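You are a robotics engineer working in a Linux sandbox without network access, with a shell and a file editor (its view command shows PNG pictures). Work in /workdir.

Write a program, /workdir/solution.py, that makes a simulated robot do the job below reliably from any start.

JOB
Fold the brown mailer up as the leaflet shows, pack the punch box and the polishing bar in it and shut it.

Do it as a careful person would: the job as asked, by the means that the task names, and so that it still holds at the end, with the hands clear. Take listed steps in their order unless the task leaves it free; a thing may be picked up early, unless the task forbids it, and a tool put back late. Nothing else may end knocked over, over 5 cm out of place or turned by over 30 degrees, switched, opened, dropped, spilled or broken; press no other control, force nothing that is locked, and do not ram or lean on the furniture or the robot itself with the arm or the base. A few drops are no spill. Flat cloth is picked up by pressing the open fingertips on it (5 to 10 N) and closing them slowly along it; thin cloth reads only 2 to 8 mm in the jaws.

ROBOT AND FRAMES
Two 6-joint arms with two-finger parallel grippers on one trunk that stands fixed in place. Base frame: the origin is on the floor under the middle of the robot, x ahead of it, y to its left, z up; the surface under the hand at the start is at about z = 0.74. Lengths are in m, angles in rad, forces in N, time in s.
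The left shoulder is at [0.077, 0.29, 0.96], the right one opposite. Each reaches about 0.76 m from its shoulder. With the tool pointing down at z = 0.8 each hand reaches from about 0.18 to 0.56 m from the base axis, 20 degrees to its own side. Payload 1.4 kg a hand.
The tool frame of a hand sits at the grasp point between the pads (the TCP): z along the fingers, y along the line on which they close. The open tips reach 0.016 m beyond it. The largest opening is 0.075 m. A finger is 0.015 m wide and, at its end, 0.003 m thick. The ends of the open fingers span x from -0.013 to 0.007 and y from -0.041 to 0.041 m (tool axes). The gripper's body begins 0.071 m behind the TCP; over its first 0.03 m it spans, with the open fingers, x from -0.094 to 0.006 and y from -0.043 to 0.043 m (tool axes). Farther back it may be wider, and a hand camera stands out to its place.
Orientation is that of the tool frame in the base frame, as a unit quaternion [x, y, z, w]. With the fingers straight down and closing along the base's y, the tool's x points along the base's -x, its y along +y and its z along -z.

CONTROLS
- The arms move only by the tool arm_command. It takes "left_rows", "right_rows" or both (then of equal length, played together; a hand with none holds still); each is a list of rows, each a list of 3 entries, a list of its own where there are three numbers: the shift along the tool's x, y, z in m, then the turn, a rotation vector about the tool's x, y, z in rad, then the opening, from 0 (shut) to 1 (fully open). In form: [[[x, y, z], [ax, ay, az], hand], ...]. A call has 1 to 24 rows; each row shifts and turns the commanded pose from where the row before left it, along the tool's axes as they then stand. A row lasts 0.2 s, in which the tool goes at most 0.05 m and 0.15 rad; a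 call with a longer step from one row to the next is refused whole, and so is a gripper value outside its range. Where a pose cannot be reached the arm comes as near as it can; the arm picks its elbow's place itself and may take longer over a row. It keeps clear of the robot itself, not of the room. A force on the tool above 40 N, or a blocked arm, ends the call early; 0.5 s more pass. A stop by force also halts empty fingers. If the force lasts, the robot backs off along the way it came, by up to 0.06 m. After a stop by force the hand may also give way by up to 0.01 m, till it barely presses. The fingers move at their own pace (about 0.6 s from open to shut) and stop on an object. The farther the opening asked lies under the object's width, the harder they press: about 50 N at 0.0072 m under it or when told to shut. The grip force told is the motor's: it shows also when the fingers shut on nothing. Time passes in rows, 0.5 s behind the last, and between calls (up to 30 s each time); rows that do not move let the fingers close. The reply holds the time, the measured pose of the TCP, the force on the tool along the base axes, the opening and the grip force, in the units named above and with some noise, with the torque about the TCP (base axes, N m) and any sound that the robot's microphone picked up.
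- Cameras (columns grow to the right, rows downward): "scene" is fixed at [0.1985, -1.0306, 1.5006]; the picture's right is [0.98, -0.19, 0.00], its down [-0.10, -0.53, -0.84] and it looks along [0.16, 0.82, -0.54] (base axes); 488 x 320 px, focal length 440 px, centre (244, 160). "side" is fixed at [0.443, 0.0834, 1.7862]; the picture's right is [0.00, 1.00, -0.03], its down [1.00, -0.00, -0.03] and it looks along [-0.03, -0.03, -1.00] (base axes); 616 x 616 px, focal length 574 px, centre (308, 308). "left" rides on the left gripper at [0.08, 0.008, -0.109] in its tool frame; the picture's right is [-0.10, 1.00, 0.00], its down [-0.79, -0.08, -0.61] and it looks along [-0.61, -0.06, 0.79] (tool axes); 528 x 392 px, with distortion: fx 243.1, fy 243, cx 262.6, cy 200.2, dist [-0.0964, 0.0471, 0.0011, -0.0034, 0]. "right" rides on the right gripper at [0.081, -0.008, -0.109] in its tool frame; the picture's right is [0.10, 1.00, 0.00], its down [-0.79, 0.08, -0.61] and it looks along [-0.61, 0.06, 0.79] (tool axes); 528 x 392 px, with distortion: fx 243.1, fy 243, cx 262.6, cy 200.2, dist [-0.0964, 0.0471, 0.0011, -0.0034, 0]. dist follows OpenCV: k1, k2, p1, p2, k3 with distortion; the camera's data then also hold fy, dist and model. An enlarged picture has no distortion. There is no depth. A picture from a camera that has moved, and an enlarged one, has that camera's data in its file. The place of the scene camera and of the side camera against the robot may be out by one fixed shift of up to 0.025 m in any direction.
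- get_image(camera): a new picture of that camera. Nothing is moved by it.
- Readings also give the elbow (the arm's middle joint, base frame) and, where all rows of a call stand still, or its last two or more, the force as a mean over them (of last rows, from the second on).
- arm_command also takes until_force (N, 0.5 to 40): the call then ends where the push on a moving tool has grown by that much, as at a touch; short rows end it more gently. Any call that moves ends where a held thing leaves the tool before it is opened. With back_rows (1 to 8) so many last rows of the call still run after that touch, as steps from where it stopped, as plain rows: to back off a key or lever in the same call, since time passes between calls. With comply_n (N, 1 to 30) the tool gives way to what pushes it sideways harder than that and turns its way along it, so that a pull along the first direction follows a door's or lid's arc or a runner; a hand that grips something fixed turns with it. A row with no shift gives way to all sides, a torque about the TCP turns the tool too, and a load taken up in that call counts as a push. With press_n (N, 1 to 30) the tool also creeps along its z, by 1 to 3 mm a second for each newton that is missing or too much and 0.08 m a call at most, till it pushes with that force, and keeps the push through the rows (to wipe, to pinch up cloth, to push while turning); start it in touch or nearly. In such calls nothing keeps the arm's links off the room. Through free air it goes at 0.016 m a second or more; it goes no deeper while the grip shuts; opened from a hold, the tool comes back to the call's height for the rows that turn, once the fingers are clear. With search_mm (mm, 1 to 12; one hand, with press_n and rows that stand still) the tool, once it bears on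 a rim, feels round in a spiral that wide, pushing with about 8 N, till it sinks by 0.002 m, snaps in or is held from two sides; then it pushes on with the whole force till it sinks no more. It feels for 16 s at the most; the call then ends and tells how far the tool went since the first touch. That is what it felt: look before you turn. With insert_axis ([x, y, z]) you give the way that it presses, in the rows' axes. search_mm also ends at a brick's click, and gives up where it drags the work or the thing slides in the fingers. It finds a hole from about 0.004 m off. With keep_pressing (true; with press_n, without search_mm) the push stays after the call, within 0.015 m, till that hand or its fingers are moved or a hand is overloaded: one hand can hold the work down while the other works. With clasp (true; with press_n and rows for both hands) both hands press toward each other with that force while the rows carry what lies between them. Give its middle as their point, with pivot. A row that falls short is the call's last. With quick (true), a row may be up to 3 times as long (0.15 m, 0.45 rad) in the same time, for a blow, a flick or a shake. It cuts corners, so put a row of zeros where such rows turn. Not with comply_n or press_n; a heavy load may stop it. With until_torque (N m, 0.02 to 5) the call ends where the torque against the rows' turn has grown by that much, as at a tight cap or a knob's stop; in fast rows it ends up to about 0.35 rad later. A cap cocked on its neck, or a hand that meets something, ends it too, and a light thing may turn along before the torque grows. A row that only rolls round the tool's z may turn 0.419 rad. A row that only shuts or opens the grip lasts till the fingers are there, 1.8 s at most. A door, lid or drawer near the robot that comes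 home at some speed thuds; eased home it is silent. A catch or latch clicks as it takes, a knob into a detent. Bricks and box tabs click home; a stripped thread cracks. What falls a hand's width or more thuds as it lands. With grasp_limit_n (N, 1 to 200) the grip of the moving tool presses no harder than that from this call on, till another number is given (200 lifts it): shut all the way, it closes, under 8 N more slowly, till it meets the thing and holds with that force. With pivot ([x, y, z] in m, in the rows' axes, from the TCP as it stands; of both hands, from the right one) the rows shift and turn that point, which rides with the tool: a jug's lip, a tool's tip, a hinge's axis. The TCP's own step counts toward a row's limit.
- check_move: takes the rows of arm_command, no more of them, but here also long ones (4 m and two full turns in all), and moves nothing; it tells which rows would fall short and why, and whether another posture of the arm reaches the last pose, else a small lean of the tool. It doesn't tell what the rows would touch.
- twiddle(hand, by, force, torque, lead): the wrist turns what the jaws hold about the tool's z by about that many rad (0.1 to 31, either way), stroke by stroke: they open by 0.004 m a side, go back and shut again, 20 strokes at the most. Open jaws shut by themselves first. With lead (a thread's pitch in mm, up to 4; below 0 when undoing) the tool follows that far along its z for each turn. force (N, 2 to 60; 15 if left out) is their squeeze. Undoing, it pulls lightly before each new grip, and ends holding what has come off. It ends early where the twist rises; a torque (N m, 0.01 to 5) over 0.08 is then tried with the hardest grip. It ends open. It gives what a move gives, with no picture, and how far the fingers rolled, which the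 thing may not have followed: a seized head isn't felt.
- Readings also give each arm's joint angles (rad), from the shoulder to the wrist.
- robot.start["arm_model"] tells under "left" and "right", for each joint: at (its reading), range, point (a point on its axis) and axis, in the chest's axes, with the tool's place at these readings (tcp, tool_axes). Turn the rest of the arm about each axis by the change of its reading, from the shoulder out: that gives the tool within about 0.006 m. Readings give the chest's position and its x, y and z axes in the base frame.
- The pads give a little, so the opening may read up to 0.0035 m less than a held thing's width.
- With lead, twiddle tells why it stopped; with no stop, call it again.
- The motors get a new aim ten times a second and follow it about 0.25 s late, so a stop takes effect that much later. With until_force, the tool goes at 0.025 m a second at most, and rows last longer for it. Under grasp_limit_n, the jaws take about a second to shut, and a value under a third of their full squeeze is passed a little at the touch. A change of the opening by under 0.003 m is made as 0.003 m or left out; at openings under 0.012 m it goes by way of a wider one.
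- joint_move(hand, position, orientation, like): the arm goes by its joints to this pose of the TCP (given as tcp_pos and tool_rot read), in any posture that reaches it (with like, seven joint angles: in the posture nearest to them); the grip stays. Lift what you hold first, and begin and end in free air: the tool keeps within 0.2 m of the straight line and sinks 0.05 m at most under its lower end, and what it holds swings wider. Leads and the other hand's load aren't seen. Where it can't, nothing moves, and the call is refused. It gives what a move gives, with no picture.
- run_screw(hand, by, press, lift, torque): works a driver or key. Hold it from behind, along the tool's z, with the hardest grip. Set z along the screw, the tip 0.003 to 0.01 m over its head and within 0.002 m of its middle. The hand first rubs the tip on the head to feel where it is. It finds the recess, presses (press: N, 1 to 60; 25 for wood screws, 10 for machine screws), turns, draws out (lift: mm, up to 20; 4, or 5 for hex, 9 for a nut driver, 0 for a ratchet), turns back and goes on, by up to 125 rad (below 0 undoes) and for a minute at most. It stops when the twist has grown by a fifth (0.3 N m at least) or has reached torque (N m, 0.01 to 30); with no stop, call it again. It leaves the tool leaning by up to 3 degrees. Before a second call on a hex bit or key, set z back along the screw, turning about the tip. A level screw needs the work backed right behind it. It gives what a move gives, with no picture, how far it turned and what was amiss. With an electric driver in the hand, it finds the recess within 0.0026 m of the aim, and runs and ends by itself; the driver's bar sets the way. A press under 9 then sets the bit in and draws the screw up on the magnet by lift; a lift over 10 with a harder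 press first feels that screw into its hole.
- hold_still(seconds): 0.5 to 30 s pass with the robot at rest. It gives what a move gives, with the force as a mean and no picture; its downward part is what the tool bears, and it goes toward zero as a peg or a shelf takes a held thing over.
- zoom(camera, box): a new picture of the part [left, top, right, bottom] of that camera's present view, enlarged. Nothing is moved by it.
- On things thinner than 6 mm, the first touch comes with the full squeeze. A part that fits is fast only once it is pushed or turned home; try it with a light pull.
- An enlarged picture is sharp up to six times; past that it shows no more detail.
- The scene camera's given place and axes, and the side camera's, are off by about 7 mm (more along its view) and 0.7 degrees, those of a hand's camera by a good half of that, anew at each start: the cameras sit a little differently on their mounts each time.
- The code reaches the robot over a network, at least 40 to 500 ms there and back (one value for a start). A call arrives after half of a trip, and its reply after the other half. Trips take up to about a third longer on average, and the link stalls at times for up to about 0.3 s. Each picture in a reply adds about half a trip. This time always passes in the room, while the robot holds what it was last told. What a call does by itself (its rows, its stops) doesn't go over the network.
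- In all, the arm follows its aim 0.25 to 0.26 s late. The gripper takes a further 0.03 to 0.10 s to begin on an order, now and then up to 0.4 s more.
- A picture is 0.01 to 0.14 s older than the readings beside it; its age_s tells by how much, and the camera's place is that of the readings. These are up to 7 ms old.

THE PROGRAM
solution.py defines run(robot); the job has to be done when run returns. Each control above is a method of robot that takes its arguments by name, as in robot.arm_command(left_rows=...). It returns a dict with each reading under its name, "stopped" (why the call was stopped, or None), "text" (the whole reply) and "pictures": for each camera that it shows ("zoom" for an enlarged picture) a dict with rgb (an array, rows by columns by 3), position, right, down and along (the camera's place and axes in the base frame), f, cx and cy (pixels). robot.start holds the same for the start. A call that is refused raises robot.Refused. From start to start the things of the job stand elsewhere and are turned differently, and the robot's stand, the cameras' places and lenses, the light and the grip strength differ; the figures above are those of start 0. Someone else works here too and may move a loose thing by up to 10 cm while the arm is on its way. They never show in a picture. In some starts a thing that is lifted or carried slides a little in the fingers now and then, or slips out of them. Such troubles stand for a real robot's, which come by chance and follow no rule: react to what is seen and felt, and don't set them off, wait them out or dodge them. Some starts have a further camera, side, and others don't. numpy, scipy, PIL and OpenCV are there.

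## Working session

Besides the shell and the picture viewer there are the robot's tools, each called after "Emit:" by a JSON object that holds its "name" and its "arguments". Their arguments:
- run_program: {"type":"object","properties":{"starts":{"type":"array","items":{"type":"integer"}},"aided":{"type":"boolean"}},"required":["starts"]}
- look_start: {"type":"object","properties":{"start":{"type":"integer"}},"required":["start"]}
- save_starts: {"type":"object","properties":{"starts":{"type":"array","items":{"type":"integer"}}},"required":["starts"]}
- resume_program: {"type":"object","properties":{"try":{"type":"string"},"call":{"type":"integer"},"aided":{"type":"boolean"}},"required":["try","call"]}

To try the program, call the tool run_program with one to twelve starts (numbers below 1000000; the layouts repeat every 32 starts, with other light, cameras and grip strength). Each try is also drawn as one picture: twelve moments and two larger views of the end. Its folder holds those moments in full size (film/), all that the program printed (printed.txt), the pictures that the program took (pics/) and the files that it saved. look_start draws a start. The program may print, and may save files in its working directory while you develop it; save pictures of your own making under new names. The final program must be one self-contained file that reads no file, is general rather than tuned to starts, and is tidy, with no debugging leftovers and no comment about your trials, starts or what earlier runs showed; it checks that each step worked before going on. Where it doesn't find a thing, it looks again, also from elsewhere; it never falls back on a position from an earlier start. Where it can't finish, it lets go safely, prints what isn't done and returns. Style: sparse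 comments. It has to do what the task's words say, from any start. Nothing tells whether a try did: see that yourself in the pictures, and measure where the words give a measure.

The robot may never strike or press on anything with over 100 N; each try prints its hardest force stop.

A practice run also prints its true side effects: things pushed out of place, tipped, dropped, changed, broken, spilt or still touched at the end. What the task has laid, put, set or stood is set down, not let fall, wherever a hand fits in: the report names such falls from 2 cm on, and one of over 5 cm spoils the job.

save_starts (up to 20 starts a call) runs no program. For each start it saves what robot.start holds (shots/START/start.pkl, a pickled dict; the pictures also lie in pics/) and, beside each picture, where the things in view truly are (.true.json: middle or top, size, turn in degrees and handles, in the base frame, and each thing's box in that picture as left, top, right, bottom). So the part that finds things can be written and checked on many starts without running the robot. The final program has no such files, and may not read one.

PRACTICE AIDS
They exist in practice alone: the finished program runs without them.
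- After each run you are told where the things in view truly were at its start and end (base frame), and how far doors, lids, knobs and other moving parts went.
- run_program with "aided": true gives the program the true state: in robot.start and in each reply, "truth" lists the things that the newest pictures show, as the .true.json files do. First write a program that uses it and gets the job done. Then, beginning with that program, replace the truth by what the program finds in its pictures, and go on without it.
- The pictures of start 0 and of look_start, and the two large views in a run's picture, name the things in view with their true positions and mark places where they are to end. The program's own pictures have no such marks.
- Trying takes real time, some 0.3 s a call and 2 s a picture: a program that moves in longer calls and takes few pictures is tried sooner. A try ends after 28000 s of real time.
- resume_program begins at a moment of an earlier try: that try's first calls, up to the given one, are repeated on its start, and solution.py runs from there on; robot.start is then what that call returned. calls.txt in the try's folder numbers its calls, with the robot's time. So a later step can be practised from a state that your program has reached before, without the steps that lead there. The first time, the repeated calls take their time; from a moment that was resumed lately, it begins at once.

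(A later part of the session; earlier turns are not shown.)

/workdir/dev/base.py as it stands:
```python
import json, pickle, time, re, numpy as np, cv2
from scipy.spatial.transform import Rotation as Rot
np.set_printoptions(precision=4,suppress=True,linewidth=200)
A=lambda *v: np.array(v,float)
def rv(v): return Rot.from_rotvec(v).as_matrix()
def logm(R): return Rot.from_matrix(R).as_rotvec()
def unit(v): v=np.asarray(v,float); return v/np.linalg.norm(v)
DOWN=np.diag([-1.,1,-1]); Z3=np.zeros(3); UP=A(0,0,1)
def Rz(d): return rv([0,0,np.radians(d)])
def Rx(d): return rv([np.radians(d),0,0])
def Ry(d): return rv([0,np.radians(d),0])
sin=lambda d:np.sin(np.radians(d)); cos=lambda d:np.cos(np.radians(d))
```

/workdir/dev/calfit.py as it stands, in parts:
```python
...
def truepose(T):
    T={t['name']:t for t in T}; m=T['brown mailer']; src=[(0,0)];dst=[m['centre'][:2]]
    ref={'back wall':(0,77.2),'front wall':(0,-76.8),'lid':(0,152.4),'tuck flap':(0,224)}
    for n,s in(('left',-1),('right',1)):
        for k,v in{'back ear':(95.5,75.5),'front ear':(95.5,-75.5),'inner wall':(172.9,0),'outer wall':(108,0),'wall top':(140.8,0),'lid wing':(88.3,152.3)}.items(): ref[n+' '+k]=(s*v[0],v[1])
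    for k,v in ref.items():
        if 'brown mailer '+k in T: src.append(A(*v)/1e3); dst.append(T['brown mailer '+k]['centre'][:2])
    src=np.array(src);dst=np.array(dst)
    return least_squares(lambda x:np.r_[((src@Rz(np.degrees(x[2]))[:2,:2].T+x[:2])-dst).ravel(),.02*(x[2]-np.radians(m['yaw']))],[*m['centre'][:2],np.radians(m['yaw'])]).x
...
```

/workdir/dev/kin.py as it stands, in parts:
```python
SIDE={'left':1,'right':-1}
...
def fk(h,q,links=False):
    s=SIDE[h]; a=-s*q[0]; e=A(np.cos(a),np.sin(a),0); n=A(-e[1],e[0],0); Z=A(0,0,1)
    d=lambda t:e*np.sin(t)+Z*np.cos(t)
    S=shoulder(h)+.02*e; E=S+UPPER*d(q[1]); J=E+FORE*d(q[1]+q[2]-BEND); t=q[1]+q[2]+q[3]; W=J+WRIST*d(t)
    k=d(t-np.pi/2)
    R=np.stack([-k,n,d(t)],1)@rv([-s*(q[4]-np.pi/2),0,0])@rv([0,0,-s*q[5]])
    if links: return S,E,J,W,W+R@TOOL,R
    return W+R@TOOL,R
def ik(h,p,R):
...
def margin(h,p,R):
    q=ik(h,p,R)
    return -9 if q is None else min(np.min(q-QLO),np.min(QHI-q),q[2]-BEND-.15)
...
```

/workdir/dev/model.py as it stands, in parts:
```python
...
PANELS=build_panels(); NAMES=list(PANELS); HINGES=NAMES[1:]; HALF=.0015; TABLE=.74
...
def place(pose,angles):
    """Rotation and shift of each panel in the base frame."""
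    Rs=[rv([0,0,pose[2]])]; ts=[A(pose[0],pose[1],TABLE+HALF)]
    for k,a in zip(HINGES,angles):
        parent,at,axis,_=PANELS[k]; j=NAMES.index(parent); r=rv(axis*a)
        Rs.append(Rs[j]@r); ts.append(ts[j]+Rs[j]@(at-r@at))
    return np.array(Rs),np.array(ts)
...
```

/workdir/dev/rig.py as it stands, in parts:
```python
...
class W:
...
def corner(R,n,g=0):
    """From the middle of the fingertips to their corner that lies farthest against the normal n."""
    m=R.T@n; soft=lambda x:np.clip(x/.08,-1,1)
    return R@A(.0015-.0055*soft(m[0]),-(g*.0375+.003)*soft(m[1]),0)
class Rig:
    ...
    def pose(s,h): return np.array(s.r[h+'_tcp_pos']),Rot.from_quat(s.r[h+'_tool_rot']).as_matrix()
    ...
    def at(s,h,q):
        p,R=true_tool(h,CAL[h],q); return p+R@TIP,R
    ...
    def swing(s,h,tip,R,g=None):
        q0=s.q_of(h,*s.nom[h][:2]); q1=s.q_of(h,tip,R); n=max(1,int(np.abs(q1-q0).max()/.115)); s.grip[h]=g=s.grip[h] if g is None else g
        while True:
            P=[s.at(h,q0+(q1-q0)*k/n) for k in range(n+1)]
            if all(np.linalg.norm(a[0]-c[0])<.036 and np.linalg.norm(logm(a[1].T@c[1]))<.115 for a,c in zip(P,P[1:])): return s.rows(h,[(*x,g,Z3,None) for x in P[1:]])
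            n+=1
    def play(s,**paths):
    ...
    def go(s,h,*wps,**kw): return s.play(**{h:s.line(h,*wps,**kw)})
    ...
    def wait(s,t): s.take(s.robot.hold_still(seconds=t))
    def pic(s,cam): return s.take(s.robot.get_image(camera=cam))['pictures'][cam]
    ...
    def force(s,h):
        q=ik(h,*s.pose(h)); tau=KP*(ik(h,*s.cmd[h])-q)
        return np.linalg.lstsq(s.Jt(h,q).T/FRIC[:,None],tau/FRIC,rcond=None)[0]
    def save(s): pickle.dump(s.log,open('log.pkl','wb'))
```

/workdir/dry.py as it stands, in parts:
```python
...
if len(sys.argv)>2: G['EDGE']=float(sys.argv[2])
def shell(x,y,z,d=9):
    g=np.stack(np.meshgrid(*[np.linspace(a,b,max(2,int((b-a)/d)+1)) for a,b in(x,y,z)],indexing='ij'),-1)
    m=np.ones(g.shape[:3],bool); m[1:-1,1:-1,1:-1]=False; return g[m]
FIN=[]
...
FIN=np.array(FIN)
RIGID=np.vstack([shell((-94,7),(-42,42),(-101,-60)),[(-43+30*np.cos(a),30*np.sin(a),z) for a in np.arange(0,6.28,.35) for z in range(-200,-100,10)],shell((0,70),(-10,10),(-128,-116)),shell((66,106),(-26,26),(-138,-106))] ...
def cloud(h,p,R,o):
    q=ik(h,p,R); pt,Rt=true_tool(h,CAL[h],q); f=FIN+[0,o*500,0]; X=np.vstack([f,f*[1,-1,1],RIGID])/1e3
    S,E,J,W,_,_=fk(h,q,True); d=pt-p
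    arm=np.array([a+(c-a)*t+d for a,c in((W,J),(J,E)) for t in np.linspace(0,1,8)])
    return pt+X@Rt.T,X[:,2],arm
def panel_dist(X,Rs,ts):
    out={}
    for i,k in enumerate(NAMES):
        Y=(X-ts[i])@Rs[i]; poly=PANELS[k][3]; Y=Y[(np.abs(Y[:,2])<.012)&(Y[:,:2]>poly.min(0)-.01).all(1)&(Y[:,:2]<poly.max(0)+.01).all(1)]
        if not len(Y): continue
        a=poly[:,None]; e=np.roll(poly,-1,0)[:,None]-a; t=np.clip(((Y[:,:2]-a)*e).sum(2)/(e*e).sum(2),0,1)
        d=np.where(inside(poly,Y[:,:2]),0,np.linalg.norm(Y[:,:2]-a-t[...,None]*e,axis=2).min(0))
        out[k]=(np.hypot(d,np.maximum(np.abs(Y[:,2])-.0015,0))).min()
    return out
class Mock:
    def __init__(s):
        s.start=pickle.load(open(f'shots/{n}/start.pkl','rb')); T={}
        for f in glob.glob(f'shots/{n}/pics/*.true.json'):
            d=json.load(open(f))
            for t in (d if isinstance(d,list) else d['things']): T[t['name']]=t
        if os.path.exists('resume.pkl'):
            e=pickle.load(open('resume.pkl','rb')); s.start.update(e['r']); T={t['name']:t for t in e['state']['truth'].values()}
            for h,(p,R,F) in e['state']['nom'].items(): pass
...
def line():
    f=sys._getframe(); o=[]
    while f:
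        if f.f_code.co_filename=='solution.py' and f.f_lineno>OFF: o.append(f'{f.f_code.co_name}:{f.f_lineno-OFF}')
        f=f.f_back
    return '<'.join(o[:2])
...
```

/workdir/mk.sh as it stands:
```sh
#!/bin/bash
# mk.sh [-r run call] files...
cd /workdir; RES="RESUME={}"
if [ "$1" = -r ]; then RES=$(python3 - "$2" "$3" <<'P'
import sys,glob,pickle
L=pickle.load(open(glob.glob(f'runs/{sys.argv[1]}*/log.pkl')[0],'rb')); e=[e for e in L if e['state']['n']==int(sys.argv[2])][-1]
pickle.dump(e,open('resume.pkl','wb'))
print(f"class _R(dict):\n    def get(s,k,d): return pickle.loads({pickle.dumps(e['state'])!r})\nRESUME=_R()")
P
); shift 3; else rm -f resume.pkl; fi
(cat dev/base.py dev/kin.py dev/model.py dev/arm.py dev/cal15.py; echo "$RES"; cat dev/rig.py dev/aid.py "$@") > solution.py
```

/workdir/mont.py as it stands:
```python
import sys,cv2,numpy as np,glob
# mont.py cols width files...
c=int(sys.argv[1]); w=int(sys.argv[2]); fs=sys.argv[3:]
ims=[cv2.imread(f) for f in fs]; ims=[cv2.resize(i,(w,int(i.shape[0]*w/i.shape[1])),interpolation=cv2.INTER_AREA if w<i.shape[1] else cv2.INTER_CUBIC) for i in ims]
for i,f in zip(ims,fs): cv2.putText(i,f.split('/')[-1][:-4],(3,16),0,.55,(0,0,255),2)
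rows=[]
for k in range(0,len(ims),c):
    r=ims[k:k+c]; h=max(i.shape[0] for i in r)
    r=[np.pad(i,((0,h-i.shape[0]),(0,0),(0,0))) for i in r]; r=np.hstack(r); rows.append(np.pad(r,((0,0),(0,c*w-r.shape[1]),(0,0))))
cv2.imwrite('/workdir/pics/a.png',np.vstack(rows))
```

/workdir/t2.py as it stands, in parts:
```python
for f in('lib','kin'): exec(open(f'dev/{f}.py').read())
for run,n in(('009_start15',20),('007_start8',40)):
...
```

```bash
cd /workdir; cat ortho.py; python3 - <<'P'
import pickle,numpy as np
s=pickle.load(open('shots/15/start.pkl','rb')); p=s['pictures']['side']
def bp(u,v,z):
    d=np.array(p['along'])+np.array(p['right'])*(u-p['cx'])/p['f']+np.array(p['down'])*(v-p['cy'])/p['f']; o=np.array(p['position']); return (o+d*(z-o[2])/d[2]).round(3)
for uv in((115,290),(20,510),(150,200),(0,170),(72,35)): print(uv,[bp(*uv,z) for z in(.8,.9)])
print(s['arm_model'].keys()); print(s['arm_model']['left'])
P
```

```text
import json,pickle,glob,numpy as np,cv2
def proj(p,P):
    d=P-p['position']; x=d@p['right']; y=d@p['down']; z=d@p['along']
    return np.stack([p['cx']+p['f']*x/z,p['cy']+p['f']*y/z],-1)
ims=[]
for s in (9,27,15,4,2,3,29,14,24):
    d=pickle.load(open(f'shots/{s}/start.pkl','rb'))
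    m=[t for t in json.load(open(f'shots/{s}/pics/000_side.true.json'))['things'] if t['name']=='brown mailer'][0]
    a=np.radians(m['yaw']); c=np.array(m['centre'])
    u,v=np.meshgrid(np.arange(-240,240,.333)/1000,np.arange(300,-140,-.333)/1000)
    P=c+u[...,None]*np.array([np.cos(a),np.sin(a),0])+v[...,None]*np.array([-np.sin(a),np.cos(a),0])+[0,0,.002]
    uv=proj(d['pictures']['side'],P).astype('f4')
    im=cv2.remap(d['pictures']['side']['rgb'],uv[...,0]-.5,uv[...,1]-.5,cv2.INTER_CUBIC)
    ims.append(im)
g0=cv2.cvtColor(ims[0],cv2.COLOR_RGB2LAB)[...,2].astype('f4')
out=[]
for im in ims:
    g=cv2.cvtColor(im,cv2.COLOR_RGB2LAB)[...,2].astype('f4')
    f=lambda g:cv2.GaussianBlur(np.clip((g-138)/12,0,1),(0,0),4)
    W=np.eye(2,3,dtype='f4')
    for sg in (20,4):
      _,W=cv2.findTransformECC(cv2.GaussianBlur(f(g0),(0,0),sg),cv2.GaussianBlur(f(g),(0,0),sg),W,cv2.MOTION_AFFINE,(3,50,1e-5),None,1)
    print(W.ravel())
    out.append(cv2.warpAffine(im,W,im.shape[1::-1],flags=cv2.WARP_INVERSE_MAP|cv2.INTER_LINEAR).astype('f4'))
im=np.mean(out,0).astype('u1')[...,::-1].copy()
for x in range(-240,240,20):
    X=int((x+240)/.333); cv2.line(im,(X,0),(X,12),(0,255,255),1); cv2.putText(im,str(x),(X-12,25),0,.4,(0,255,255))
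for y in range(-140,300,20):
    Y=int((300-y)/.333); cv2.line(im,(0,Y),(12,Y),(0,255,255),1); cv2.putText(im,str(y),(14,Y+4),0,.4,(0,255,255))
cv2.imwrite('pics/a.png',im)
(115, 290) [array([ 0.174, -0.021,  0.8  ]), array([ 0.216, -0.049,  0.9  ])]
(20, 510) [array([ 0.169, -0.378,  0.8  ]), array([ 0.211, -0.369,  0.9  ])]
(150, 200) [array([0.17, 0.15, 0.8 ]), array([0.212, 0.105, 0.9  ])]
(0, 170) [array([-0.102,  0.133,  0.8  ]), array([-0.032,  0.089,  0.9  ])]
(72, 35) [array([-0.097,  0.44 ,  0.8  ]), array([-0.028,  0.365,  0.9  ])]
dict_keys(['left', 'right'])
{'at': [0.55781, 0.30561, 0.0, 1.58406, 1.25105, 1.56364, 0.55571], 'range': [[-2.58309, 3.01942], [-1.53589, 2.05949], [0.0, 0.0], [0.03491, 3.05433], [-1.53589, 1.53589], [0.03491, 3.10669], [-2.05949, 2.05949]], 'point': [[0.06, 0.3, -0.0409], [0.077, 0.2894, 0.0], [0.077, 0.2894, 0.0], [0.1443, 0.2474, 0.2518], [0.3577, 0.1143, 0.232], [0.3913, 0.0933, 0.158], [0.3577, 0.114, 0.1227]], 'axis': [[0.0, 0.0, -1.0], [0.5293, 0.8484, 0.0], [0.0, 0.0, 0.0], [0.5293, 0.8484, 0.0], [0.5293, 0.8484, 0.0], [0.8484, -0.5293, 0.001], [0.003, 0.0066, 1.0]], 'slides': [False, False, False, False, False, False, False], 'tcp': [0.3133, 0.1132, -0.0082], 'tool_axes': [[-1.0, 0.0021, 0.0029], [0.0021, 1.0, -0.0067], [-0.003, -0.0066, -1.0]]}
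```

```bash
cd /workdir; python3 mont.py 2 900 shots/15/pics/000_scene.png shots/6/pics/000_scene.png shots/3/pics/000_scene.png shots/10/pics/000_scene.png
```

```text
(no output)
```

View /workdir/pics/a.png

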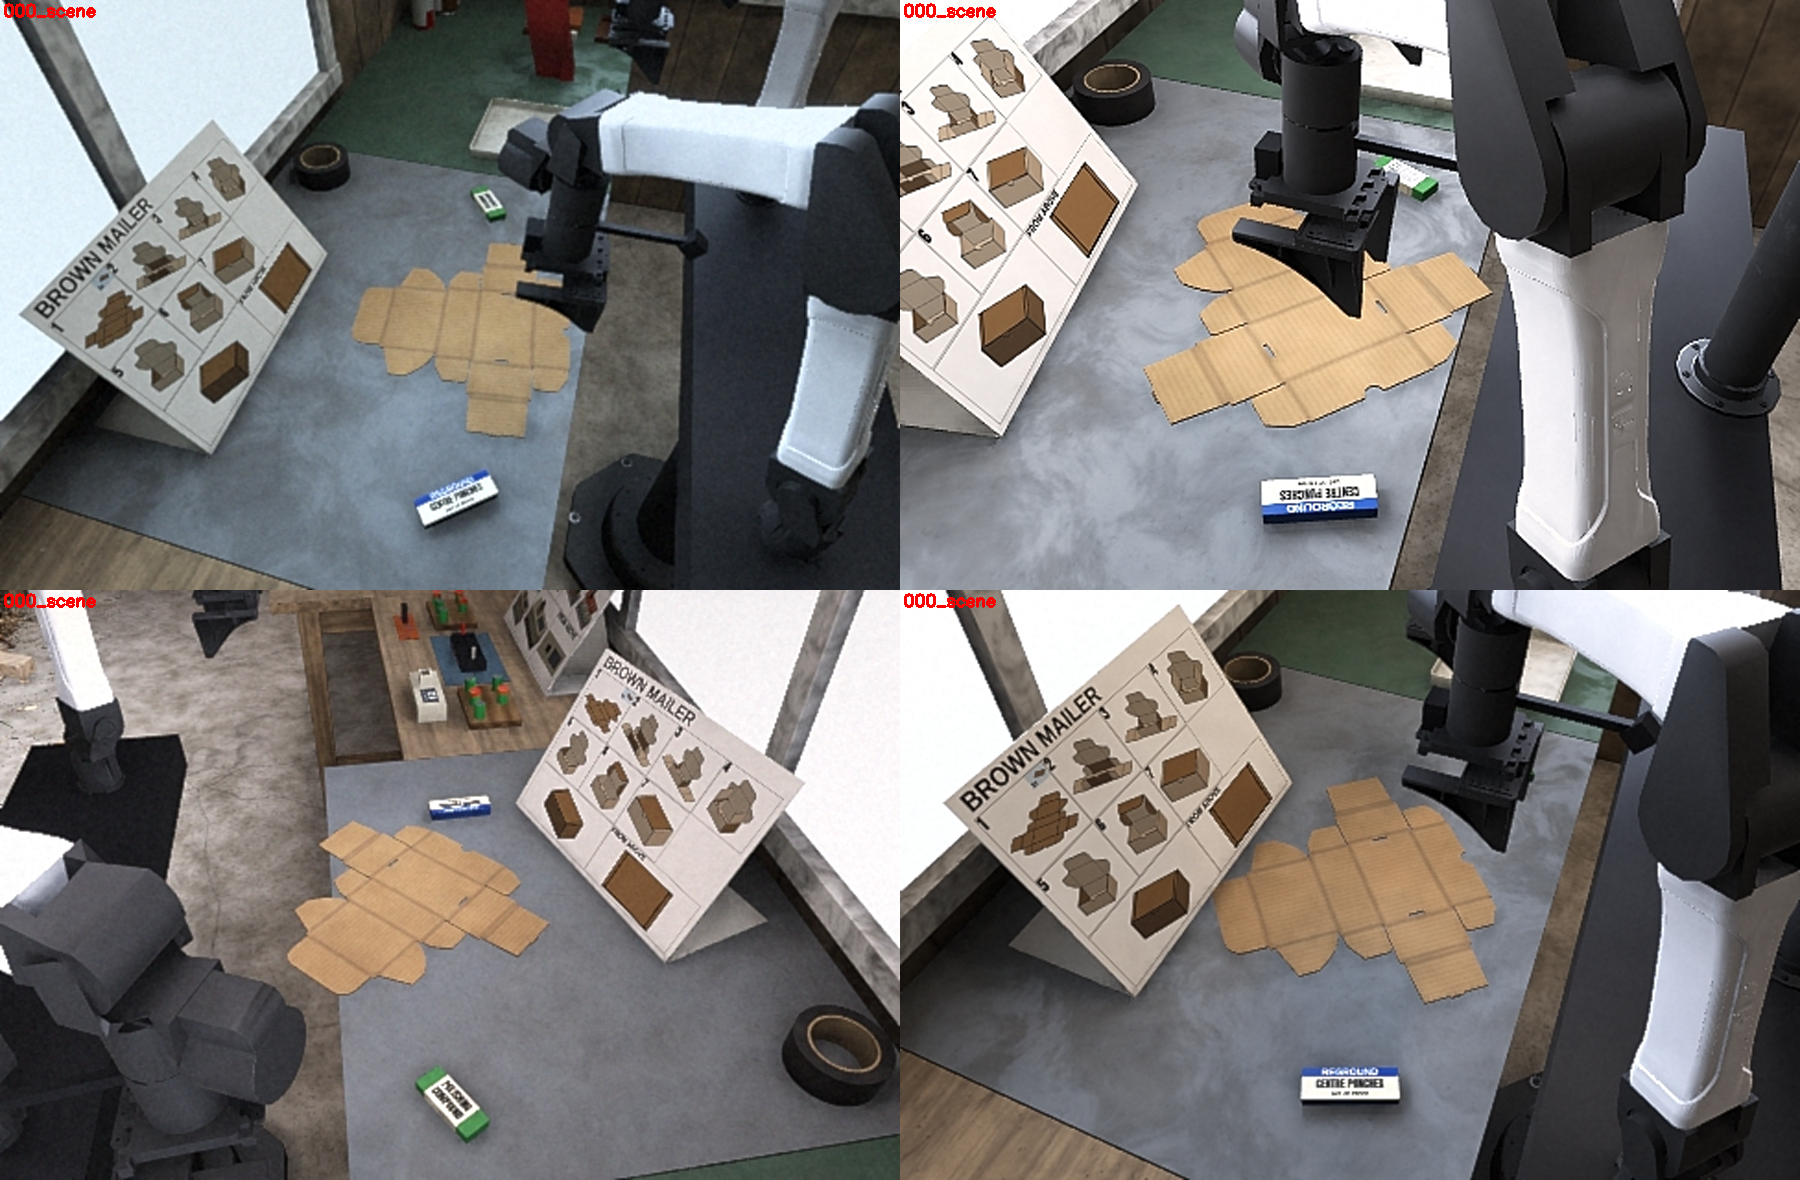

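```bash
cd /workdir; python3 - <<'P'
import pickle,numpy as np
def bp(n,c,u,v,z):
    p=pickle.load(open(f'shots/{n}/start.pkl','rb'))['pictures'][c]
    d=np.array(p['along'])+np.array(p['right'])*(u-p['cx'])/p['f']+np.array(p['down'])*(v-p['cy'])/p['f']; o=np.array(p['position']); return (o+d*(z-o[2])/d[2]).round(3)[:2]
k=488/900
for z in(.7,.75,.8,.85,.9):
    print(z,bp(15,'side',115,290,z),bp(15,'scene',688*k,400*k,z),bp(6,'scene',(1470-900)*k,420*k,z),bp(3,'scene',186*k,(760-590)*k,z),bp(3,'scene',178*k,(735-590)*k,z))
P
```

```text
0.7 [0.132 0.007] [0.123 0.046] [0.194 0.007] [0.123 0.607] [0.096 0.711]
0.75 [ 0.153 -0.007] [0.137 0.082] [0.191 0.046] [0.142 0.525] [0.117 0.622]
0.8 [ 0.174 -0.021] [0.151 0.119] [0.189 0.084] [0.161 0.443] [0.138 0.534]
0.85 [ 0.195 -0.035] [0.165 0.155] [0.186 0.123] [0.181 0.361] [0.159 0.446]
0.9 [ 0.216 -0.049] [0.179 0.191] [0.183 0.161] [0.2   0.279] [0.18  0.357]
```

```bash
cd /workdir
cat > feas.py <<'E'
import numpy as np,re
from scipy.spatial import cKDTree
for f in('base','kin','model'): exec(open(f'dev/{f}.py').read())
src=open('dry.py').read(); exec(src[src.index('def shell'):src.index('def cloud')]); exec(src[src.index('def panel_dist'):src.index('class Mock')])
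TIP=A(0,0,.016)
def state(pose,rock=0,**a):
    Rs,ts=place((pose[0],pose[1],np.radians(pose[2])),np.radians([a.get(k,a.get(k[:-1],0)) for k in HINGES]))
    if rock:
        o=ts[0]+Rs[0]@A(0,.0475,0); r=rv(-Rs[0][:,0]*np.radians(rock)); Rs=r@Rs; ts=o+(ts-o)@r.T
    return Rs,ts
def grip(S,k,u,v,d,flip):
    i=NAMES.index(k); z=A(cos(d),sin(d),0); y=A(0,0,flip); return S[0][i]@A(u,v,0)/1e3+S[1][i],S[0][i]@np.stack([np.cross(y,z),y,z],1)
def check(h,seq,skip=()):
    o={}
    def note(k,v): o[k]=min(o.get(k,999),v)
    for S,tip,R,g in seq:
        p=tip-R@TIP; note('J',margin(h,p,R)*57.3); q=ik(h,p,R)
        f=FIN+[0,g*37.5,0]; X=np.vstack([f,f*[1,-1,1],RIGID])/1e3; z=X[:,2]; X=p+X@R.T
        note('table',(X[z<-.012,2].min()-.74)*1e3)
        pl=lambda X:np.linalg.norm(np.maximum(np.maximum(A(-.1,-.34,.84)-X,X-A(.185,.34,.875)),0),axis=1).min()*1e3
        note('plate',pl(X))
        if q is not None:
            _,E,J,W_,_,_=fk(h,q,True); arm=np.array([a+(c-a)*t for a,c in((W_,J),(J,E)) for t in np.linspace(0,1,8)]); note('plate',pl(arm)-35); note('table',(arm[:,2].min()-.74)*1e3-35)
        for k,d in panel_dist(X[z<-.005],*S).items():
            if k not in skip or 0: note(k,d*1e3)
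        for k,d in panel_dist(X[z<-.058],*S).items(): note(k,d*1e3)
    return ' '.join(f'{k}{v:.0f}' for k,v in o.items() if k=='J' or v<(20 if k in('plate','table') else 8))
E
cat > t.py <<'E'
exec(open('feas.py').read())
for x in(.39,.44):
  print('x',x)
  for y in(0,.06):
    P=(x,y,0)
    for d in(90,70,50,30):
      for fl in(1,-1):
        seq=[]
        for r,a in((28,0),(15,30),(0,60),(0,90),(0,110)):
            S=state(P,r,back=30,front=a); seq.append((S,*grip(S,'front',-30,-70,d,fl),0))
        s1=check('right',seq,('front','fearL'))
        seq=[]
        for a in(30,60,90,115,146):
            S=state(P,back=a,front=90); seq.append((S,*grip(S,'tuck',-20,215,-d,fl),0))
        print(y,d,fl,'front:',s1,'| tuck:',check('left',seq,('tuck',)),'|',check('left',seq[:4],('tuck',)))
E
python3 t.py
```

```text
x 0.39
0 90 1 front: J17 | tuck: J-516 | J-43
0 90 -1 front: J-31 | tuck: J-516 | J-516
0 70 1 front: J30 | tuck: J-516 | J-43
0 70 -1 front: J-14 plate3 | tuck: J-516 | J-516
0 50 1 front: J-0 plate0 | tuck: J-516 plate-13 | J-17 plate-13
0 50 -1 front: J-18 table-2 plate-35 fearL7 topL7 innerL3 | tuck: J-516 plate5 | J15 plate5
0 30 1 front: J-26 table-19 plate-35 innerL0 fearL4 | tuck: J-56 plate-35 lid5 wingL4 | J-56 plate-35 lid5 wingL4
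0 30 -1 front: J-23 table-38 plate-35 floor6 outerL0 topL0 innerL0 fearL3 | tuck: J-516 plate-7 | J-26 plate-7
0.06 90 1 front: J-6 | tuck: J-516 | J-58
0.06 90 -1 front: J-19 | tuck: J-516 | J-516
0.06 70 1 front: J29 | tuck: J-516 | J-50
0.06 70 -1 front: J-7 plate3 | tuck: J-516 | J9
0.06 50 1 front: J5 plate0 | tuck: J-29 plate-7 | J-29 plate-7
0.06 50 -1 front: J-4 table-2 plate-35 fearL7 topL7 innerL3 | tuck: J-516 plate5 | J22 plate5
0.06 30 1 front: J-12 table-19 plate-35 innerL0 fearL4 | tuck: J-62 plate-35 lid5 wingL4 | J-62 plate-35 lid5 wingL4
0.06 30 -1 front: J-12 table-38 plate-35 floor6 outerL0 topL0 innerL0 fearL3 | tuck: J-14 plate-1 | J-14 plate-1
x 0.44
0 90 1 front: J4 | tuck: J-516 | J-516
0 90 -1 front: J-35 | tuck: J-516 | J-516
0 70 1 front: J38 | tuck: J-516 | J-41
0 70 -1 front: J-20 | tuck: J-516 | J-516
0 50 1 front: J12 | tuck: J-516 plate12 | J-22 plate12
0 50 -1 front: J-18 table-2 plate-17 fearL7 topL7 innerL3 | tuck: J-516 | J24
0 30 1 front: J-14 table-19 plate-8 innerL0 fearL4 | tuck: J-33 plate-35 lid5 wingL4 | J-33 plate-35 lid5 wingL4
0 30 -1 front: J-33 table-38 plate-35 floor6 outerL0 topL0 innerL0 fearL3 | tuck: J-516 plate10 | J-9 plate10
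0.06 90 1 front: J-516 | tuck: J-516 | J-58
0.06 90 -1 front: J-24 | tuck: J-516 | J-516
0.06 70 1 front: J23 | tuck: J-516 | J-59
0.06 70 -1 front: J-12 | tuck: J-516 | J4
0.06 50 1 front: J15 | tuck: J-31 | J-31
0.06 50 -1 front: J-12 table-2 plate-9 fearL7 topL7 innerL3 | tuck: J-516 | J31
0.06 30 1 front: J-4 table-19 plate0 innerL0 fearL4 | tuck: J-37 plate-35 lid5 wingL4 | J-37 plate-35 lid5 wingL4
0.06 30 -1 front: J-25 table-38 plate-29 floor6 outerL0 topL0 innerL0 fearL3 | tuck: J-2 plate16 | J-2 plate16
```

```bash
cd /workdir; cat > t.py <<'E'
exec(open('feas.py').read())
for d in(60,50,40,30):
  for fl in(1,-1):
    seq=[]
    for yaw in(0,-30,-60,-90):
        S=state((.44,.03,yaw),back=95,front=90); seq.append((S,*grip(S,'tuck',-20,215,-d,fl),0))
    print(d,fl,'turn',check('left',seq,('tuck',)),end=' | ')
    for P in((.44,0,-90),(.47,0,-90),(.44,-.04,-90),(.44,0,-60),(.44,.05,-45),(.44,.1,-20),(.44,.16,0)):
        seq=[]
        for a in(90,115,130,146):
            S=state(P,back=a,front=90); seq.append((S,*grip(S,'tuck',-20,215,-d,fl),0))
        print(check('left',seq,('tuck',)),end=' | ')
    print()
E
python3 t.py
```

```text
60 1 turn J-61 | J3 | J5 | J-2 | J-34 plate1 | J-53 plate2 | J-60 | J-43 | 
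60 -1 turn J35 | J22 plate19 | J4 | J17 plate19 | J36 plate11 | J30 plate0 | J24 plate19 | J-7 | 
50 1 turn J-62 | J5 | J6 | J-0 | J-30 plate-10 | J-42 plate-12 | J-60 plate4 | J-43 | 
50 -1 turn J44 | J17 plate18 | J22 | J25 plate18 | J42 plate19 | J32 plate9 | J24 plate17 | J17 | 
40 1 turn J-61 | J5 plate15 | J7 | J-1 plate17 | J-33 plate-16 | J-43 plate-24 | J-62 plate-11 | J-45 | 
40 -1 turn J43 | J12 plate20 | J17 | J17 plate20 | J34 plate10 | J37 plate10 | J22 | J19 | 
30 1 turn J-59 lid5 wingL4 | J2 lid5 wingL4 | J4 lid5 wingL4 | J-5 lid5 wingL4 | J-38 plate-28 lid5 wingL4 | J-46 plate-34 lid5 wingL4 | J-61 plate-23 lid5 wingL4 | J-57 plate11 lid5 wingL4 | 
30 -1 turn J33 | J2 plate17 | J8 | J6 plate17 | J15 plate-2 | J23 plate-2 | J24 plate13 | J16 | 
```

```bash
cd /workdir; ls old; cat old/e4.py; for r in 011 012 013; do echo == $r; cut -c1-160 runs/${r}_start15/printed.txt | head -24; done
```

```text
box.py
e1.py
e2.py
e3.py
e4.py
e5.py
e6.py
e7.py
lib.py
tb.py
def run(robot):
    b=TBot(robot); b.cams=robot.start['pictures']; B=b.B=Box(b); L,Rr='left','right'
    b.jgo(L,A(.3,.4,1.0),DOWN,0); b.pic('side')
    RL=frame(B.D(.5,0,-.87),y=B.v if 0 else None,x=B.D(0,-1,0))
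    b.tj(L,B.P(-30,0,50),RL,0); b.t(L,(B.P(-30,0,-20),),v=.015); b.show('hold',L)
    R=frame(B.D(0,0,-1),x=B.D(0,-1,0))
    b.tj(Rr,B.P(213,25,40),R,0); b.t(Rr,(B.P(213,25,10),),v=.015); b.show('above',Rr)
    for z in(4,0,-4,-8): b.t(Rr,(B.P(213,25,z),),v=.005); b.show(f'z{z}',Rr)
    for u in(205,195,185): b.t(Rr,(B.P(u,25,-4),),v=.005); b.show(f'u{u}',Rr)
    for u,z in((185,4),(185,12),(183,22),(175,35),(160,45),(140,50),(120,50),(100,50),(80,50),(70,50)):
        b.t(Rr,(B.P(u,25,z),),v=.005); b.show(f'u{u} z{z}',Rr)
    b.zoom_at('scene',B.P(60,0,30),.15)
    for u in(90,110,130,160,200): b.t(Rr,(B.P(u,25,50),),v=.01); b.show(f'u{u}',Rr)
    b.take(robot.hold_still(seconds=5)); b.show('5s')
    b.take(robot.hold_still(seconds=15)); b.show('20s')
    b.save()
== 011
Traceback (most recent call last):
  File "solution.py", line 248, in run
    b.tj(L,B.P(-50,40,50),RL,0); b.t(L,(B.P(-50,40,-20),),v=.015); b.show('hold',L)
    ~~~~^^^^^^^^^^^^^^^^^^^^^^^
  File "solution.py", line 234, in tj
    def tj(s,h,tip,R,g=None): return s.jgo(h,*s.to_read(h,tip,R),g)
                                              ~~~~~~~~~^^^^^^^^^
  File "solution.py", line 219, in to_read
    if q is None: raise RuntimeError(f'no ik {h} {tip}')
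                  ^^^^^^^^^^^^^^^^^^^^^^^^^^^^^^^^^^^^^^
RuntimeError: no ik left [0.4647 0.0651 0.79  ]
== 012
hold t6 box[6 2 2.] y-82 t0 |l [-44.9 45.4  3.6] F[ 2.4 0.4 -5.1]
above t11 box[7 2 1.] y-82 t0 |r [ 51.1 -112.9  12.6] F[-0.5 0.3 -2.1]
edge t14 box[7 2 1.] y-82 t0 |r [ 51.8 -110.9  2 ] F[-0.7 2.6 -5.7]
up t15 box[7 3 1.] y-81 t0 |r [ 46.8 -96.4 18.6] F[0.9 0.4 1.9]
40 t16 box[7 3 1.] y-81 t0 |r [ 46 -83.6 27.1] F[ 0.6 0.3 -0.8]
60 t18 box[7 3 1.] y-81 t0 |r [ 46.2 -74.4 37.2] F[ 0.6 0.2 -0.4]
 back t20 box[7 3 1.] y-81 t0 |r [ 47.8 -87  15.7] F[-0  0.4 -2.2]
90 t23 box[7 3 1.] y-81 t0 |r [ 48.4 -52  46.2] F[ 0.1 0.1 -0.8]
 back t25 box[7 3 1.] y-81 t0 |r [ 49.7 -85.8 19.5] F[-0  0.3 -0.6]
110 t29 box[7 3 1.] y-81 t0 |r [ 50.2 -37.3 44.4] F[ 0.1 -0.2 -0.3]
 back t32 box[7 3 1.] y-81 t0 |r [ 50.6 -82.9 24.3] F[-0  0.3 0.1]
130 t36 box[8 3 1.] y-81 t0 |r [ 49.8 -23.2 38.4] F[-0.1 -0.1 -0.3]
 back t38 box[8 3 1.] y-81 t0 |r [ 51.2 -78.6 28.2] F[0 0.2 1 ]
150 t43 box[8 3 1.] y-81 t0 |r [ 50.5 -14.6 29 ] F[-0.2 0.2 -0.8]
 back t46 box[8 3 1.] y-81 t0 |r [ 50.4 -72.4 33 ] F[-0  0.2 1.1]
170 t51 box[8 3 1.] y-81 t0 |r [49.5 -7.6 15.6] F[-0.3 0.4 -0.7]
 back t54 box[8 3 1.] y-81 t0 |r [ 51.3 -66.4 37.4] F[-0.1 0.2 0.7]
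185 t59 box[8 3 1.] y-81 t0 |r [50 -4.9 5.3] F[-0.3 0.3 -0.9]
 back t62 box[8 3 1.] y-81 t0 |r [ 50.5 -63.4 37.7] F[ 0.2 -0.1 1.6]
5s t68 box[8 3 1.] y-81 t0 
30s t93 box[9 4 1.] y-81 t0 
== 013
over box[0 0]-82 |l [-49 40 9] e[1 -0 1] F[0.7 -0.2 -0.8]
hold box[0 0]-82 |l [-52 37 1] e[-2 -3 -2] F[1.1 0.3 -12 ]
above box[0 0]-82 |r [49 -116 8] e[-1 -0 0] F[0.1 0.3 -1.6]
land box[0 0]-82 |r [49 -118 0] e[-1 -2 0] F[0.2 0.3 -3.5]
edge box[0 2]-81 |r [51 -105 1] e[1 3 1] F[-0.3 3.6 -2.2]
up box[1 3]-80 F=2 |r [53 -102 5] e[3 6 2] F[-1 3.1 1.5]
up box[2 4]-79 |r [43 -83 24] e[-7 22 6] F[-0 0.2 1.1]
40 box[2 4]-79 |r [49 -82 27] e[-1 0 1] F[0.1 -0.1 -1.1]
60 box[2 4]-79 |r [50 -71 37] e[0 0 1] F[0 -0.2 -1.1]
 back box[2 4]-79 |r [50 -90 6] e[0 -0 1] F[0 -0.1 -1.4]
90 box[2 4]-79 |r [50 -50 45] e[-0 1 1] F[0.3 -0.3 -0.7]
 back box[2 4]-79 |r [50 -89 17] e[0 -3 -2] F[-0.1 -0.1 0.4]
110 box[2 4]-79 |r [50 -36 44] e[-0 1 1] F[0 0.1 -0.9]
 back box[2 4]-79 |r [51 -84 24] e[1 -2 -2] F[-0.5 0.1 1 ]
130 box[2 4]-79 |r [51 -23 39] e[1 1 2] F[0.3 -0.3 -0.7]
 back box[2 4]-79 |r [50 -78 30] e[0 -1 -1] F[-0.5 0.1 0.9]
150 box[2 4]-79 |r [50 -11 28] e[0 2 1] F[0 0.1 -0.7]
 back box[2 4]-79 |r [50 -73 35] e[-0 -1 -1] F[-0.4 0.2 0.7]
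170 box[2 4]-79 |r [50 -5 16] e[-0 2 2] F[-0.2 0.6 -1.6]
 back box[2 4]-79 |r [50 -66 40] e[-0 -0 -0] F[-0.5 0.3 0.3]
185 box[2 4]-79 |r [50 -4 4] e[-0 2 1] F[0.1 0.2 -1.1]
 back box[2 4]-79 |r [50 -63 40] e[-0 -1 -1] F[-0.5 0.5 0.5]
20s box[2 4]-79 |l [-51 38 2] e[-1 -2 -1] F[1 0.1 -12.5]
```

```bash
cd /workdir; cat > dev/aid.py <<'E'
LONG={'front':'front wall','back':'back wall','lid':'lid','tuck':'tuck flap'}
for n_,w_ in(('L','left'),('R','right')): LONG.update({k+n_:w_+' '+v for k,v in dict(fear='front ear',bear='back ear',outer='outer wall',top='wall top',inner='inner wall',wing='lid wing').items()})
class Box:
    """The mailer as the hand h sees it: w runs toward that hand's side, v toward the lid, in mm and degrees."""
    def __init__(s,h,pose,a,rock=0,lift=0):
        s.h,s.pose,s.a,s.m=h,tuple(pose),a,-SIDE[h]
        Rs,ts=place((*pose[:2],np.radians(pose[2])),np.radians([a[k] for k in HINGES]))
        o=ts[0]+Rs[0]@A(0,.0475,0); r=rv(-Rs[0][:,0]*np.radians(rock)); s.Rs,s.ts=r@Rs,o+(ts-o)@r.T+UP*lift/1e3
    def name(s,k): return k if k in PANELS else k+s.h[0].upper()
    def __getitem__(s,k): return s.a[s.name(k)]
    def to(s,pose=None,rock=0,lift=0,h=None,**a): return Box(h or s.h,pose or s.pose,{**s.a,**{s.name(k):v for k,v in a.items()}},rock,lift)
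    def D(s,w,v,z,k='floor'): return s.Rs[NAMES.index(s.name(k))]@A(s.m*w,v,z)
    def P(s,w,v,z,k='floor'): return s.ts[NAMES.index(s.name(k))]+s.D(w,v,z,k)/1e3
    def grip(s,k,w,v,d,cam,g=None,F=None):
        z=s.D(cos(d),sin(d),0,k); x=cam*s.D(sin(d),-cos(d),0,k)
        return W(s.P(w,v,0,k),np.stack([x,np.cross(z,x),z],1),g,F,s.hint())
    def hint(s): return {**s.a,'pose':s.pose}
def aim(h,az,lean,roll=0): m=-SIDE[h]; return Rz(m*az)@Ry(-lean)@DOWN@Rz(m*roll)
def seen(b,h):
    t=b.truth['brown mailer']; return Box(h,(*t['centre'][:2],t['yaw']),{k:b.truth[v]['now'] if v in b.truth else 0 for k,v in LONG.items()})
def show(b,tag,*hs):
    N=seen(b,R_); t=b.truth['brown mailer']; x=f"#{b.n} {tag} box {t['centre'][0]*1e3:.0f},{t['centre'][1]*1e3:.0f},{t['yaw']:.0f}"+(f" tilt{t['tilt']} z{t['centre'][2]*1e3-741:.0f}" if t['tilt'] else '')
    last=getattr(b,'shown',{}); x+=' '+' '.join(f"{k}={v:.0f}" for k,v in N.a.items() if abs(v-last.get(k,0))>1.5); b.shown={k:v if abs(v-last.get(k,0))>1.5 else last.get(k,0) for k,v in N.a.items()}
    R=Rz(t['yaw'])
    for h in hs: x+=f" |{h[0]} {((b.tip(h)[0]-N.ts[0])@R*1e3).round(0)} e{((b.tip(h)[0]-b.nom[h][0])@R*1e3).round(0)} F{(b.force(h)@R).round(1)} o{b.r[h+'_opening']*1e3:.0f}"
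    print(re.sub(' +',' ',x.replace('. ',' ').replace('.]',']')).replace('[ ','['))
def run(robot):
    b=Rig(robot)
    try: main(b)
    except RuntimeError as e:
        if DRY: raise
        print('ERR',e)
    finally: b.save()
DRY=False
E
cat > dev/steps.py <<'E'
EDGE=.30
def park(b,*hs):
    b.play(**{h:b.swing(h,A(.33,.3*SIDE[h],.95),aim(h,50,15),0) for h in hs or SIDE})
def look(b,h,tag='look'):
    park(b); b.pic('side'); show(b,tag); return seen(b,h)
def rise(b,h,z=.06): return b.line(h,W(F=Z3),W(b.nom[h][0]+UP*z),f=7)
def hold(b,h,p,R,F=Z3,g=0,push=13):
    p=p-corner(R,UP,g)+UP*HALF
    return b.swing(h,p+UP*.09,R,g)+b.line(h,p+UP*.015)+b.line(h,W(p),W(F=F-UP*push),v=.006,f=4)
def drag(b,goal):
    for _ in range(8):
        B=seen(b,R_); turn=(goal[2]-B.pose[2]+180)%360-180; c=B.P(0,20,0); off=B.to(goal).P(0,20,0)-c
        if abs(turn)<4 and np.linalg.norm(off)<.012: break
        turn=np.clip(turn*1.3,-70,70); off=off*min(1.3,.1/np.linalg.norm(off))
        R={h:aim(h,45,25) for h in SIDE}; at=lambda h,t:c+off*t+Rz(turn*(t-.5))@A(0,.085*SIDE[h],0)
        b.play(**{h:hold(b,h,at(h,0),R[h],push=6) for h in SIDE})
        b.play(**{h:b.line(h,*[W(at(h,t)-corner(R[h],UP)+UP*HALF,F=-6*UP+1.8*unit(at(h,t)-at(h,t-.01)),a=dict(pose=goal)) for t in np.linspace(0,1,16)[1:]]) for h in SIDE})
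        show(b,'drag',L,R_); b.play(**{h:rise(b,h,.02) for h in SIDE})
def lift_chain(b,B):
    h=B.h; o=OTHER[h]; N=4.5
    b.run(o,hold(b,o,B.P(0,20,0),aim(o,45,35),F=B.D(0,2,0)))
    R=aim(h,90,8,-90); P=lambda a,d=0:B.to(back=a).P(0,249.5+d,-1,'tuck')+B.D(0,.003,0)
    b.run(h,b.swing(h,P(0,6)+UP*.06,R)+b.line(h,P(0,6)+UP*.012)+b.line(h,P(0,6)-UP*.002,W(P(0,-8)-UP*.001),W(P(0),F=B.D(0,-N,-2)),v=.004)); show(b,'edge',h,o)
    for aa in((2,5,8,12),(16,20,25),(30,36,42),(48,55,60)):
        b.go(h,*[W(P(a,-a/8),aim(h,90,8+min(a,25),-90),F=B.to(back=a).D(0,-N*np.interp(a,(20,40),(1,.3)),min(1.3,a*.07),'back'),a=dict(back=a)) for a in aa],v=.008); show(b,f'lift{aa[-1]}',h)
    b.wait(3); b.go(h,W(P(45,-5),F=Z3),W(P(25,0),a=dict(back=27)),P(25,30)); b.run(o,rise(b,o))
E
cat > dev/m.py <<'E'
def main(b):
    look(b,L); drag(b,(.44,-.02,0))
    B=look(b,L); lift_chain(b,B); look(b,L)
E
./mk.sh dev/steps.py dev/m.py; python3 dry.py 15
```

```text
FAIL limit left [ 0.06  0.24  1.93  0.92  1.4  -2.13] [0.4126 0.2891 0.8721] ['main:29', 'lift_chain:23']
```

```bash
cd /workdir; sed -i 's/,-90)/,90)/g' dev/steps.py; ./mk.sh dev/steps.py dev/m.py; python3 dry.py 15
```

```text
dry ok 14 calls 44 s
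```

Emit:
{"name": "run_program", "arguments": {"starts": [15], "aided": true}}

```text
start 15: the program ran to its end; ended at 95 s after 39 calls; force stops 0; side effects: none; picture: runs/024_start15/film.png
truly, at the start (base frame, m): brown mailer middle [0.432, 0.01, 0.741], turned -82.0 degrees; punch box middle [0.43, 0.319, 0.748], turned -140.0 degrees; brown mailer inside top [0.436, 0.011, 0.743], turned -82.0 degrees; polishing bar middle [0.533, -0.288, 0.748], turned -51.0 degrees; brown mailer left front ear middle [0.343, 0.093, 0.741], turned to -0.0 degrees (shut 90.0, open 0.0); brown mailer left outer wall middle [0.416, 0.117, 0.741], turned to -0.0 degrees (shut 90.0, open 0.0); brown mailer left wall top middle [0.411, 0.149, 0.741], turned to -0.0 degrees (shut 90.0, open 0.0); brown mailer left inner wall middle [0.407, 0.181, 0.741], turned to -0.0 degrees (shut 90.0, open 0.0); brown mailer front wall middle [0.356, -0.001, 0.741], turned to 0.0 degrees (shut 90.0, open 0.0); brown mailer left back ear middle [0.493, 0.116, 0.741], turned to 0.0 degrees (shut 90.0, open 0.0); brown mailer right front ear middle [0.372, -0.096, 0.741], turned to -0.0 degrees (shut 90.0, open 0.0); brown mailer back wall middle [0.509, 0.021, 0.741], turned to -0.0 degrees (shut 90.0, open 0.0); brown mailer right outer wall middle [0.448, -0.097, 0.741], turned to -0.0 degrees (shut 90.0, open 0.0); brown mailer left lid wing middle [0.57, 0.12, 0.741], turned to 0.0 degrees (shut 90.0, open 0.0); brown mailer right wall top middle [0.453, -0.129, 0.741], turned to -0.0 degrees (shut 90.0, open 0.0); brown mailer right back ear middle [0.521, -0.073, 0.741], turned to 0.0 degrees (shut 90.0, open 0.0)
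truly, at the end (base frame, m): brown mailer middle [0.442, -0.017, 0.741], turned -8.0 degrees; punch box middle [0.43, 0.319, 0.748], turned -140.0 degrees; brown mailer inside top [0.442, -0.013, 0.743], turned -8.0 degrees; polishing bar middle [0.533, -0.288, 0.748], turned -51.0 degrees; brown mailer left lid wing middle [0.375, 0.146, 0.742], turned to 0.1 degrees (shut 90.0, open 0.0); brown mailer tuck flap middle [0.472, 0.205, 0.742], turned to 0.9 degrees (shut 90.0, open 0.0); brown mailer lid middle [0.463, 0.134, 0.742], turned to -0.7 degrees (shut 90.0, open 0.0); brown mailer left front ear middle [0.337, -0.079, 0.742], turned to 0.1 degrees (shut 90.0, open 0.0); brown mailer left back ear middle [0.357, 0.071, 0.742], turned to 0.2 degrees (shut 90.0, open 0.0); brown mailer front wall middle [0.431, -0.093, 0.742], turned to 0.0 degrees (shut 90.0, open 0.0); brown mailer back wall middle [0.452, 0.059, 0.742], turned to 0.4 degrees (shut 90.0, open 0.0); brown mailer right front ear middle [0.526, -0.105, 0.742], turned to 0.3 degrees (shut 90.0, open 0.0); brown mailer right lid wing middle [0.55, 0.121, 0.742], turned to 0.4 degrees (shut 90.0, open 0.0); brown mailer left outer wall middle [0.335, -0.002, 0.742], turned to 0.0 degrees (shut 90.0, open 0.0); brown mailer left wall top middle [0.302, 0.002, 0.742], turned to -0.0 degrees (shut 90.0, open 0.0); brown mailer left inner wall middle [0.27, 0.007, 0.742], turned to -0.0 degrees (shut 90.0, open 0.0)
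truly, parts that move: brown mailer left front ear turns from 90 (shut) to 0 (open) degrees: -0 at the start, -0 to 0.1 on the way, 0.1 at the end; brown mailer left outer wall turns from 90 (shut) to 0 (open) degrees: -0 at the start, -0 to 0.1 on the way, 0 at the end; brown mailer left wall top turns from 90 (shut) to 0 (open) degrees: -0 at the start, -0 to -0 on the way, -0 at the end; brown mailer left inner wall turns from 90 (shut) to 0 (open) degrees: -0 at the start, -0 to -0 on the way, -0 at the end; brown mailer front wall turns from 90 (shut) to 0 (open) degrees: 0 at the start, 0 to 0.1 on the way, 0 at the end; brown mailer left back ear turns from 90 (shut) to 0 (open) degrees: 0 at the start, 0 to 0.2 on the way, 0.2 at the end; brown mailer right front ear turns from 90 (shut) to 0 (open) degrees: -0 at the start, -0 to 0.3 on the way, 0.3 at the end; brown mailer back wall turns from 90 (shut) to 0 (open) degrees: -0 at the start, -0 to 5.9 on the way, 0.4 at the end
#2 look box 432,10,-82 
#4 drag box 433,-3,-48 |l [-75 6 3] e[1 -7 -2] F[-0.4 -1.2 -4.4] o0 |r [74 -20 4] e[-13 -18 -1] F[1.7 4.5 -9.8] o0
#7 drag box 444,-12,-19 |l [-67 63 3] e[2 5 -1] F[-2.4 -2.1 -3.9] o0 |r [46 -49 4] e[-13 -6 -0] F[3 2.4 -8.8] o0
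#10 drag box 442,-16,-14 |l [-35 88 3] e[5 3 -1] F[-2.7 -1.4 -3.7] o0 |r [16 -61 4] e[-16 -2 -0] F[4.2 1.1 -9.2] o0
#13 drag box 442,-17,-11 |l [-24 93 3] e[6 2 -1] F[-3.1 -0.9 -3.3] o0 |r [13 -63 4] e[-12 -3 -0] F[3.8 1.1 -9 ] o0
#16 drag box 441,-17,-11 |l [-22 94 3] e[5 1 -2] F[-3.4 -0.4 -3 ] o0 |r [12 -64 4] e[-13 -4 -0] F[3.9 1.4 -9.2] o0
#19 drag box 441,-18,-9 |l [-18 97 3] e[5 2 -1] F[-3 -0.6 -3.5] o0 |r [11 -63 4] e[-10 -3 -1] F[3.3 0.9 -8.4] o0
#22 drag box 441,-18,-8 |l [-15 97 3] e[5 1 -1] F[-3.2 -0.4 -3.4] o0 |r [9 -65 4] e[-11 -4 -1] F[3.4 1 -8.7] o0
#25 drag box 441,-18,-8 |l [-14 97 3] e[4 1 -1] F[-2.8 -0.6 -3.9] o0 |r [9 -63 4] e[-9 -2 -1] F[3.2 0.9 -8.2] o0
#28 look box 441,-18,-8 
#30 edge box 441,-18,-8 |l [-1 252 -0] e[-1 -1 1] F[-0.1 -4.4 -1.4] o0 |r [-3 22 3] e[-6 -2 -2] F[0.8 2.8 -14.9] o0
#31 lift12 box 441,-18,-8 back=6 lid=7 tuck=2 |l [-1 247 40] e[-1 0 -1] F[0 -4.2 1.8] o0
#32 lift25 box 441,-18,-8 back=0 lid=-1 |l [-3 213 87] e[-3 -18 4] F[-0.4 0.8 1.6] o0
#33 lift42 box 441,-18,-8 |l [-3 186 134] e[-3 -12 3] F[0 0.7 0.8] o0
#34 lift60 box 441,-18,-8 |l [-2 139 167] e[-2 -9 -1] F[-0.1 0.8 0.6] o0
#39 look box 442,-17,-8
```

```bash
cd /workdir
python3 - <<'E'
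s=open('dev/steps.py').read(); s=s[:s.index('def lift_chain')]
s=s.replace("if abs(turn)<4 and np.linalg.norm(off)<.012: break","if abs(turn)<7 and np.linalg.norm(off)<.015: break").replace("np.clip(turn*1.3,-70,70); off=off*min(1.3,","np.clip(turn*1.7+np.clip(turn*2,-12,12),-80,80); off=off*min(1.5,").replace("-6*UP+1.8*","-5*UP+2.2*").replace("push=6)","push=5)")
s+='''def nick(b,B):
    h=B.h; o=OTHER[h]; N=9
    b.run(o,hold(b,o,B.P(0,85,0),aim(o,90,30,90),F=B.D(0,4,0),g=0,push=17))
    R=aim(h,90,4,90); P=lambda a,d=0:B.to(lid=a).P(0,249.5+d,-1,'tuck')+B.D(0,.003,0)
    b.run(h,b.swing(h,P(0,6)+UP*.06,R)+b.line(h,P(0,6)+UP*.012)+b.line(h,P(0,6)-UP*.002,W(P(0,-8)-UP*.001),W(P(0),F=B.D(0,-N,-2.5)),v=.004)); show(b,'edge',h,o)
    for aa in((2,5,8,12),(16,20,25),(30,36),(42,48)):
        b.go(h,*[W(P(a),F=B.to(lid=a).D(0,-N,min(1.6,a*.08),'lid'),a=dict(lid=a)) for a in aa],v=.008); show(b,f'lift{aa[-1]}',h)
    b.go(h,W(P(35),F=B.D(0,-3,0)),W(P(25,10),F=Z3,a=dict(lid=15)),P(25,30)); b.run(o,rise(b,o))
'''
open('dev/steps.py','w').write(s)
E
cat > dev/m.py <<'E'
def main(b):
    look(b,L); drag(b,(.44,-.02,0))
    B=look(b,L); nick(b,B); look(b,L)
E
./mk.sh dev/steps.py dev/m.py; python3 dry.py 15
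```

```text
dry ok 14 calls 39 s
```

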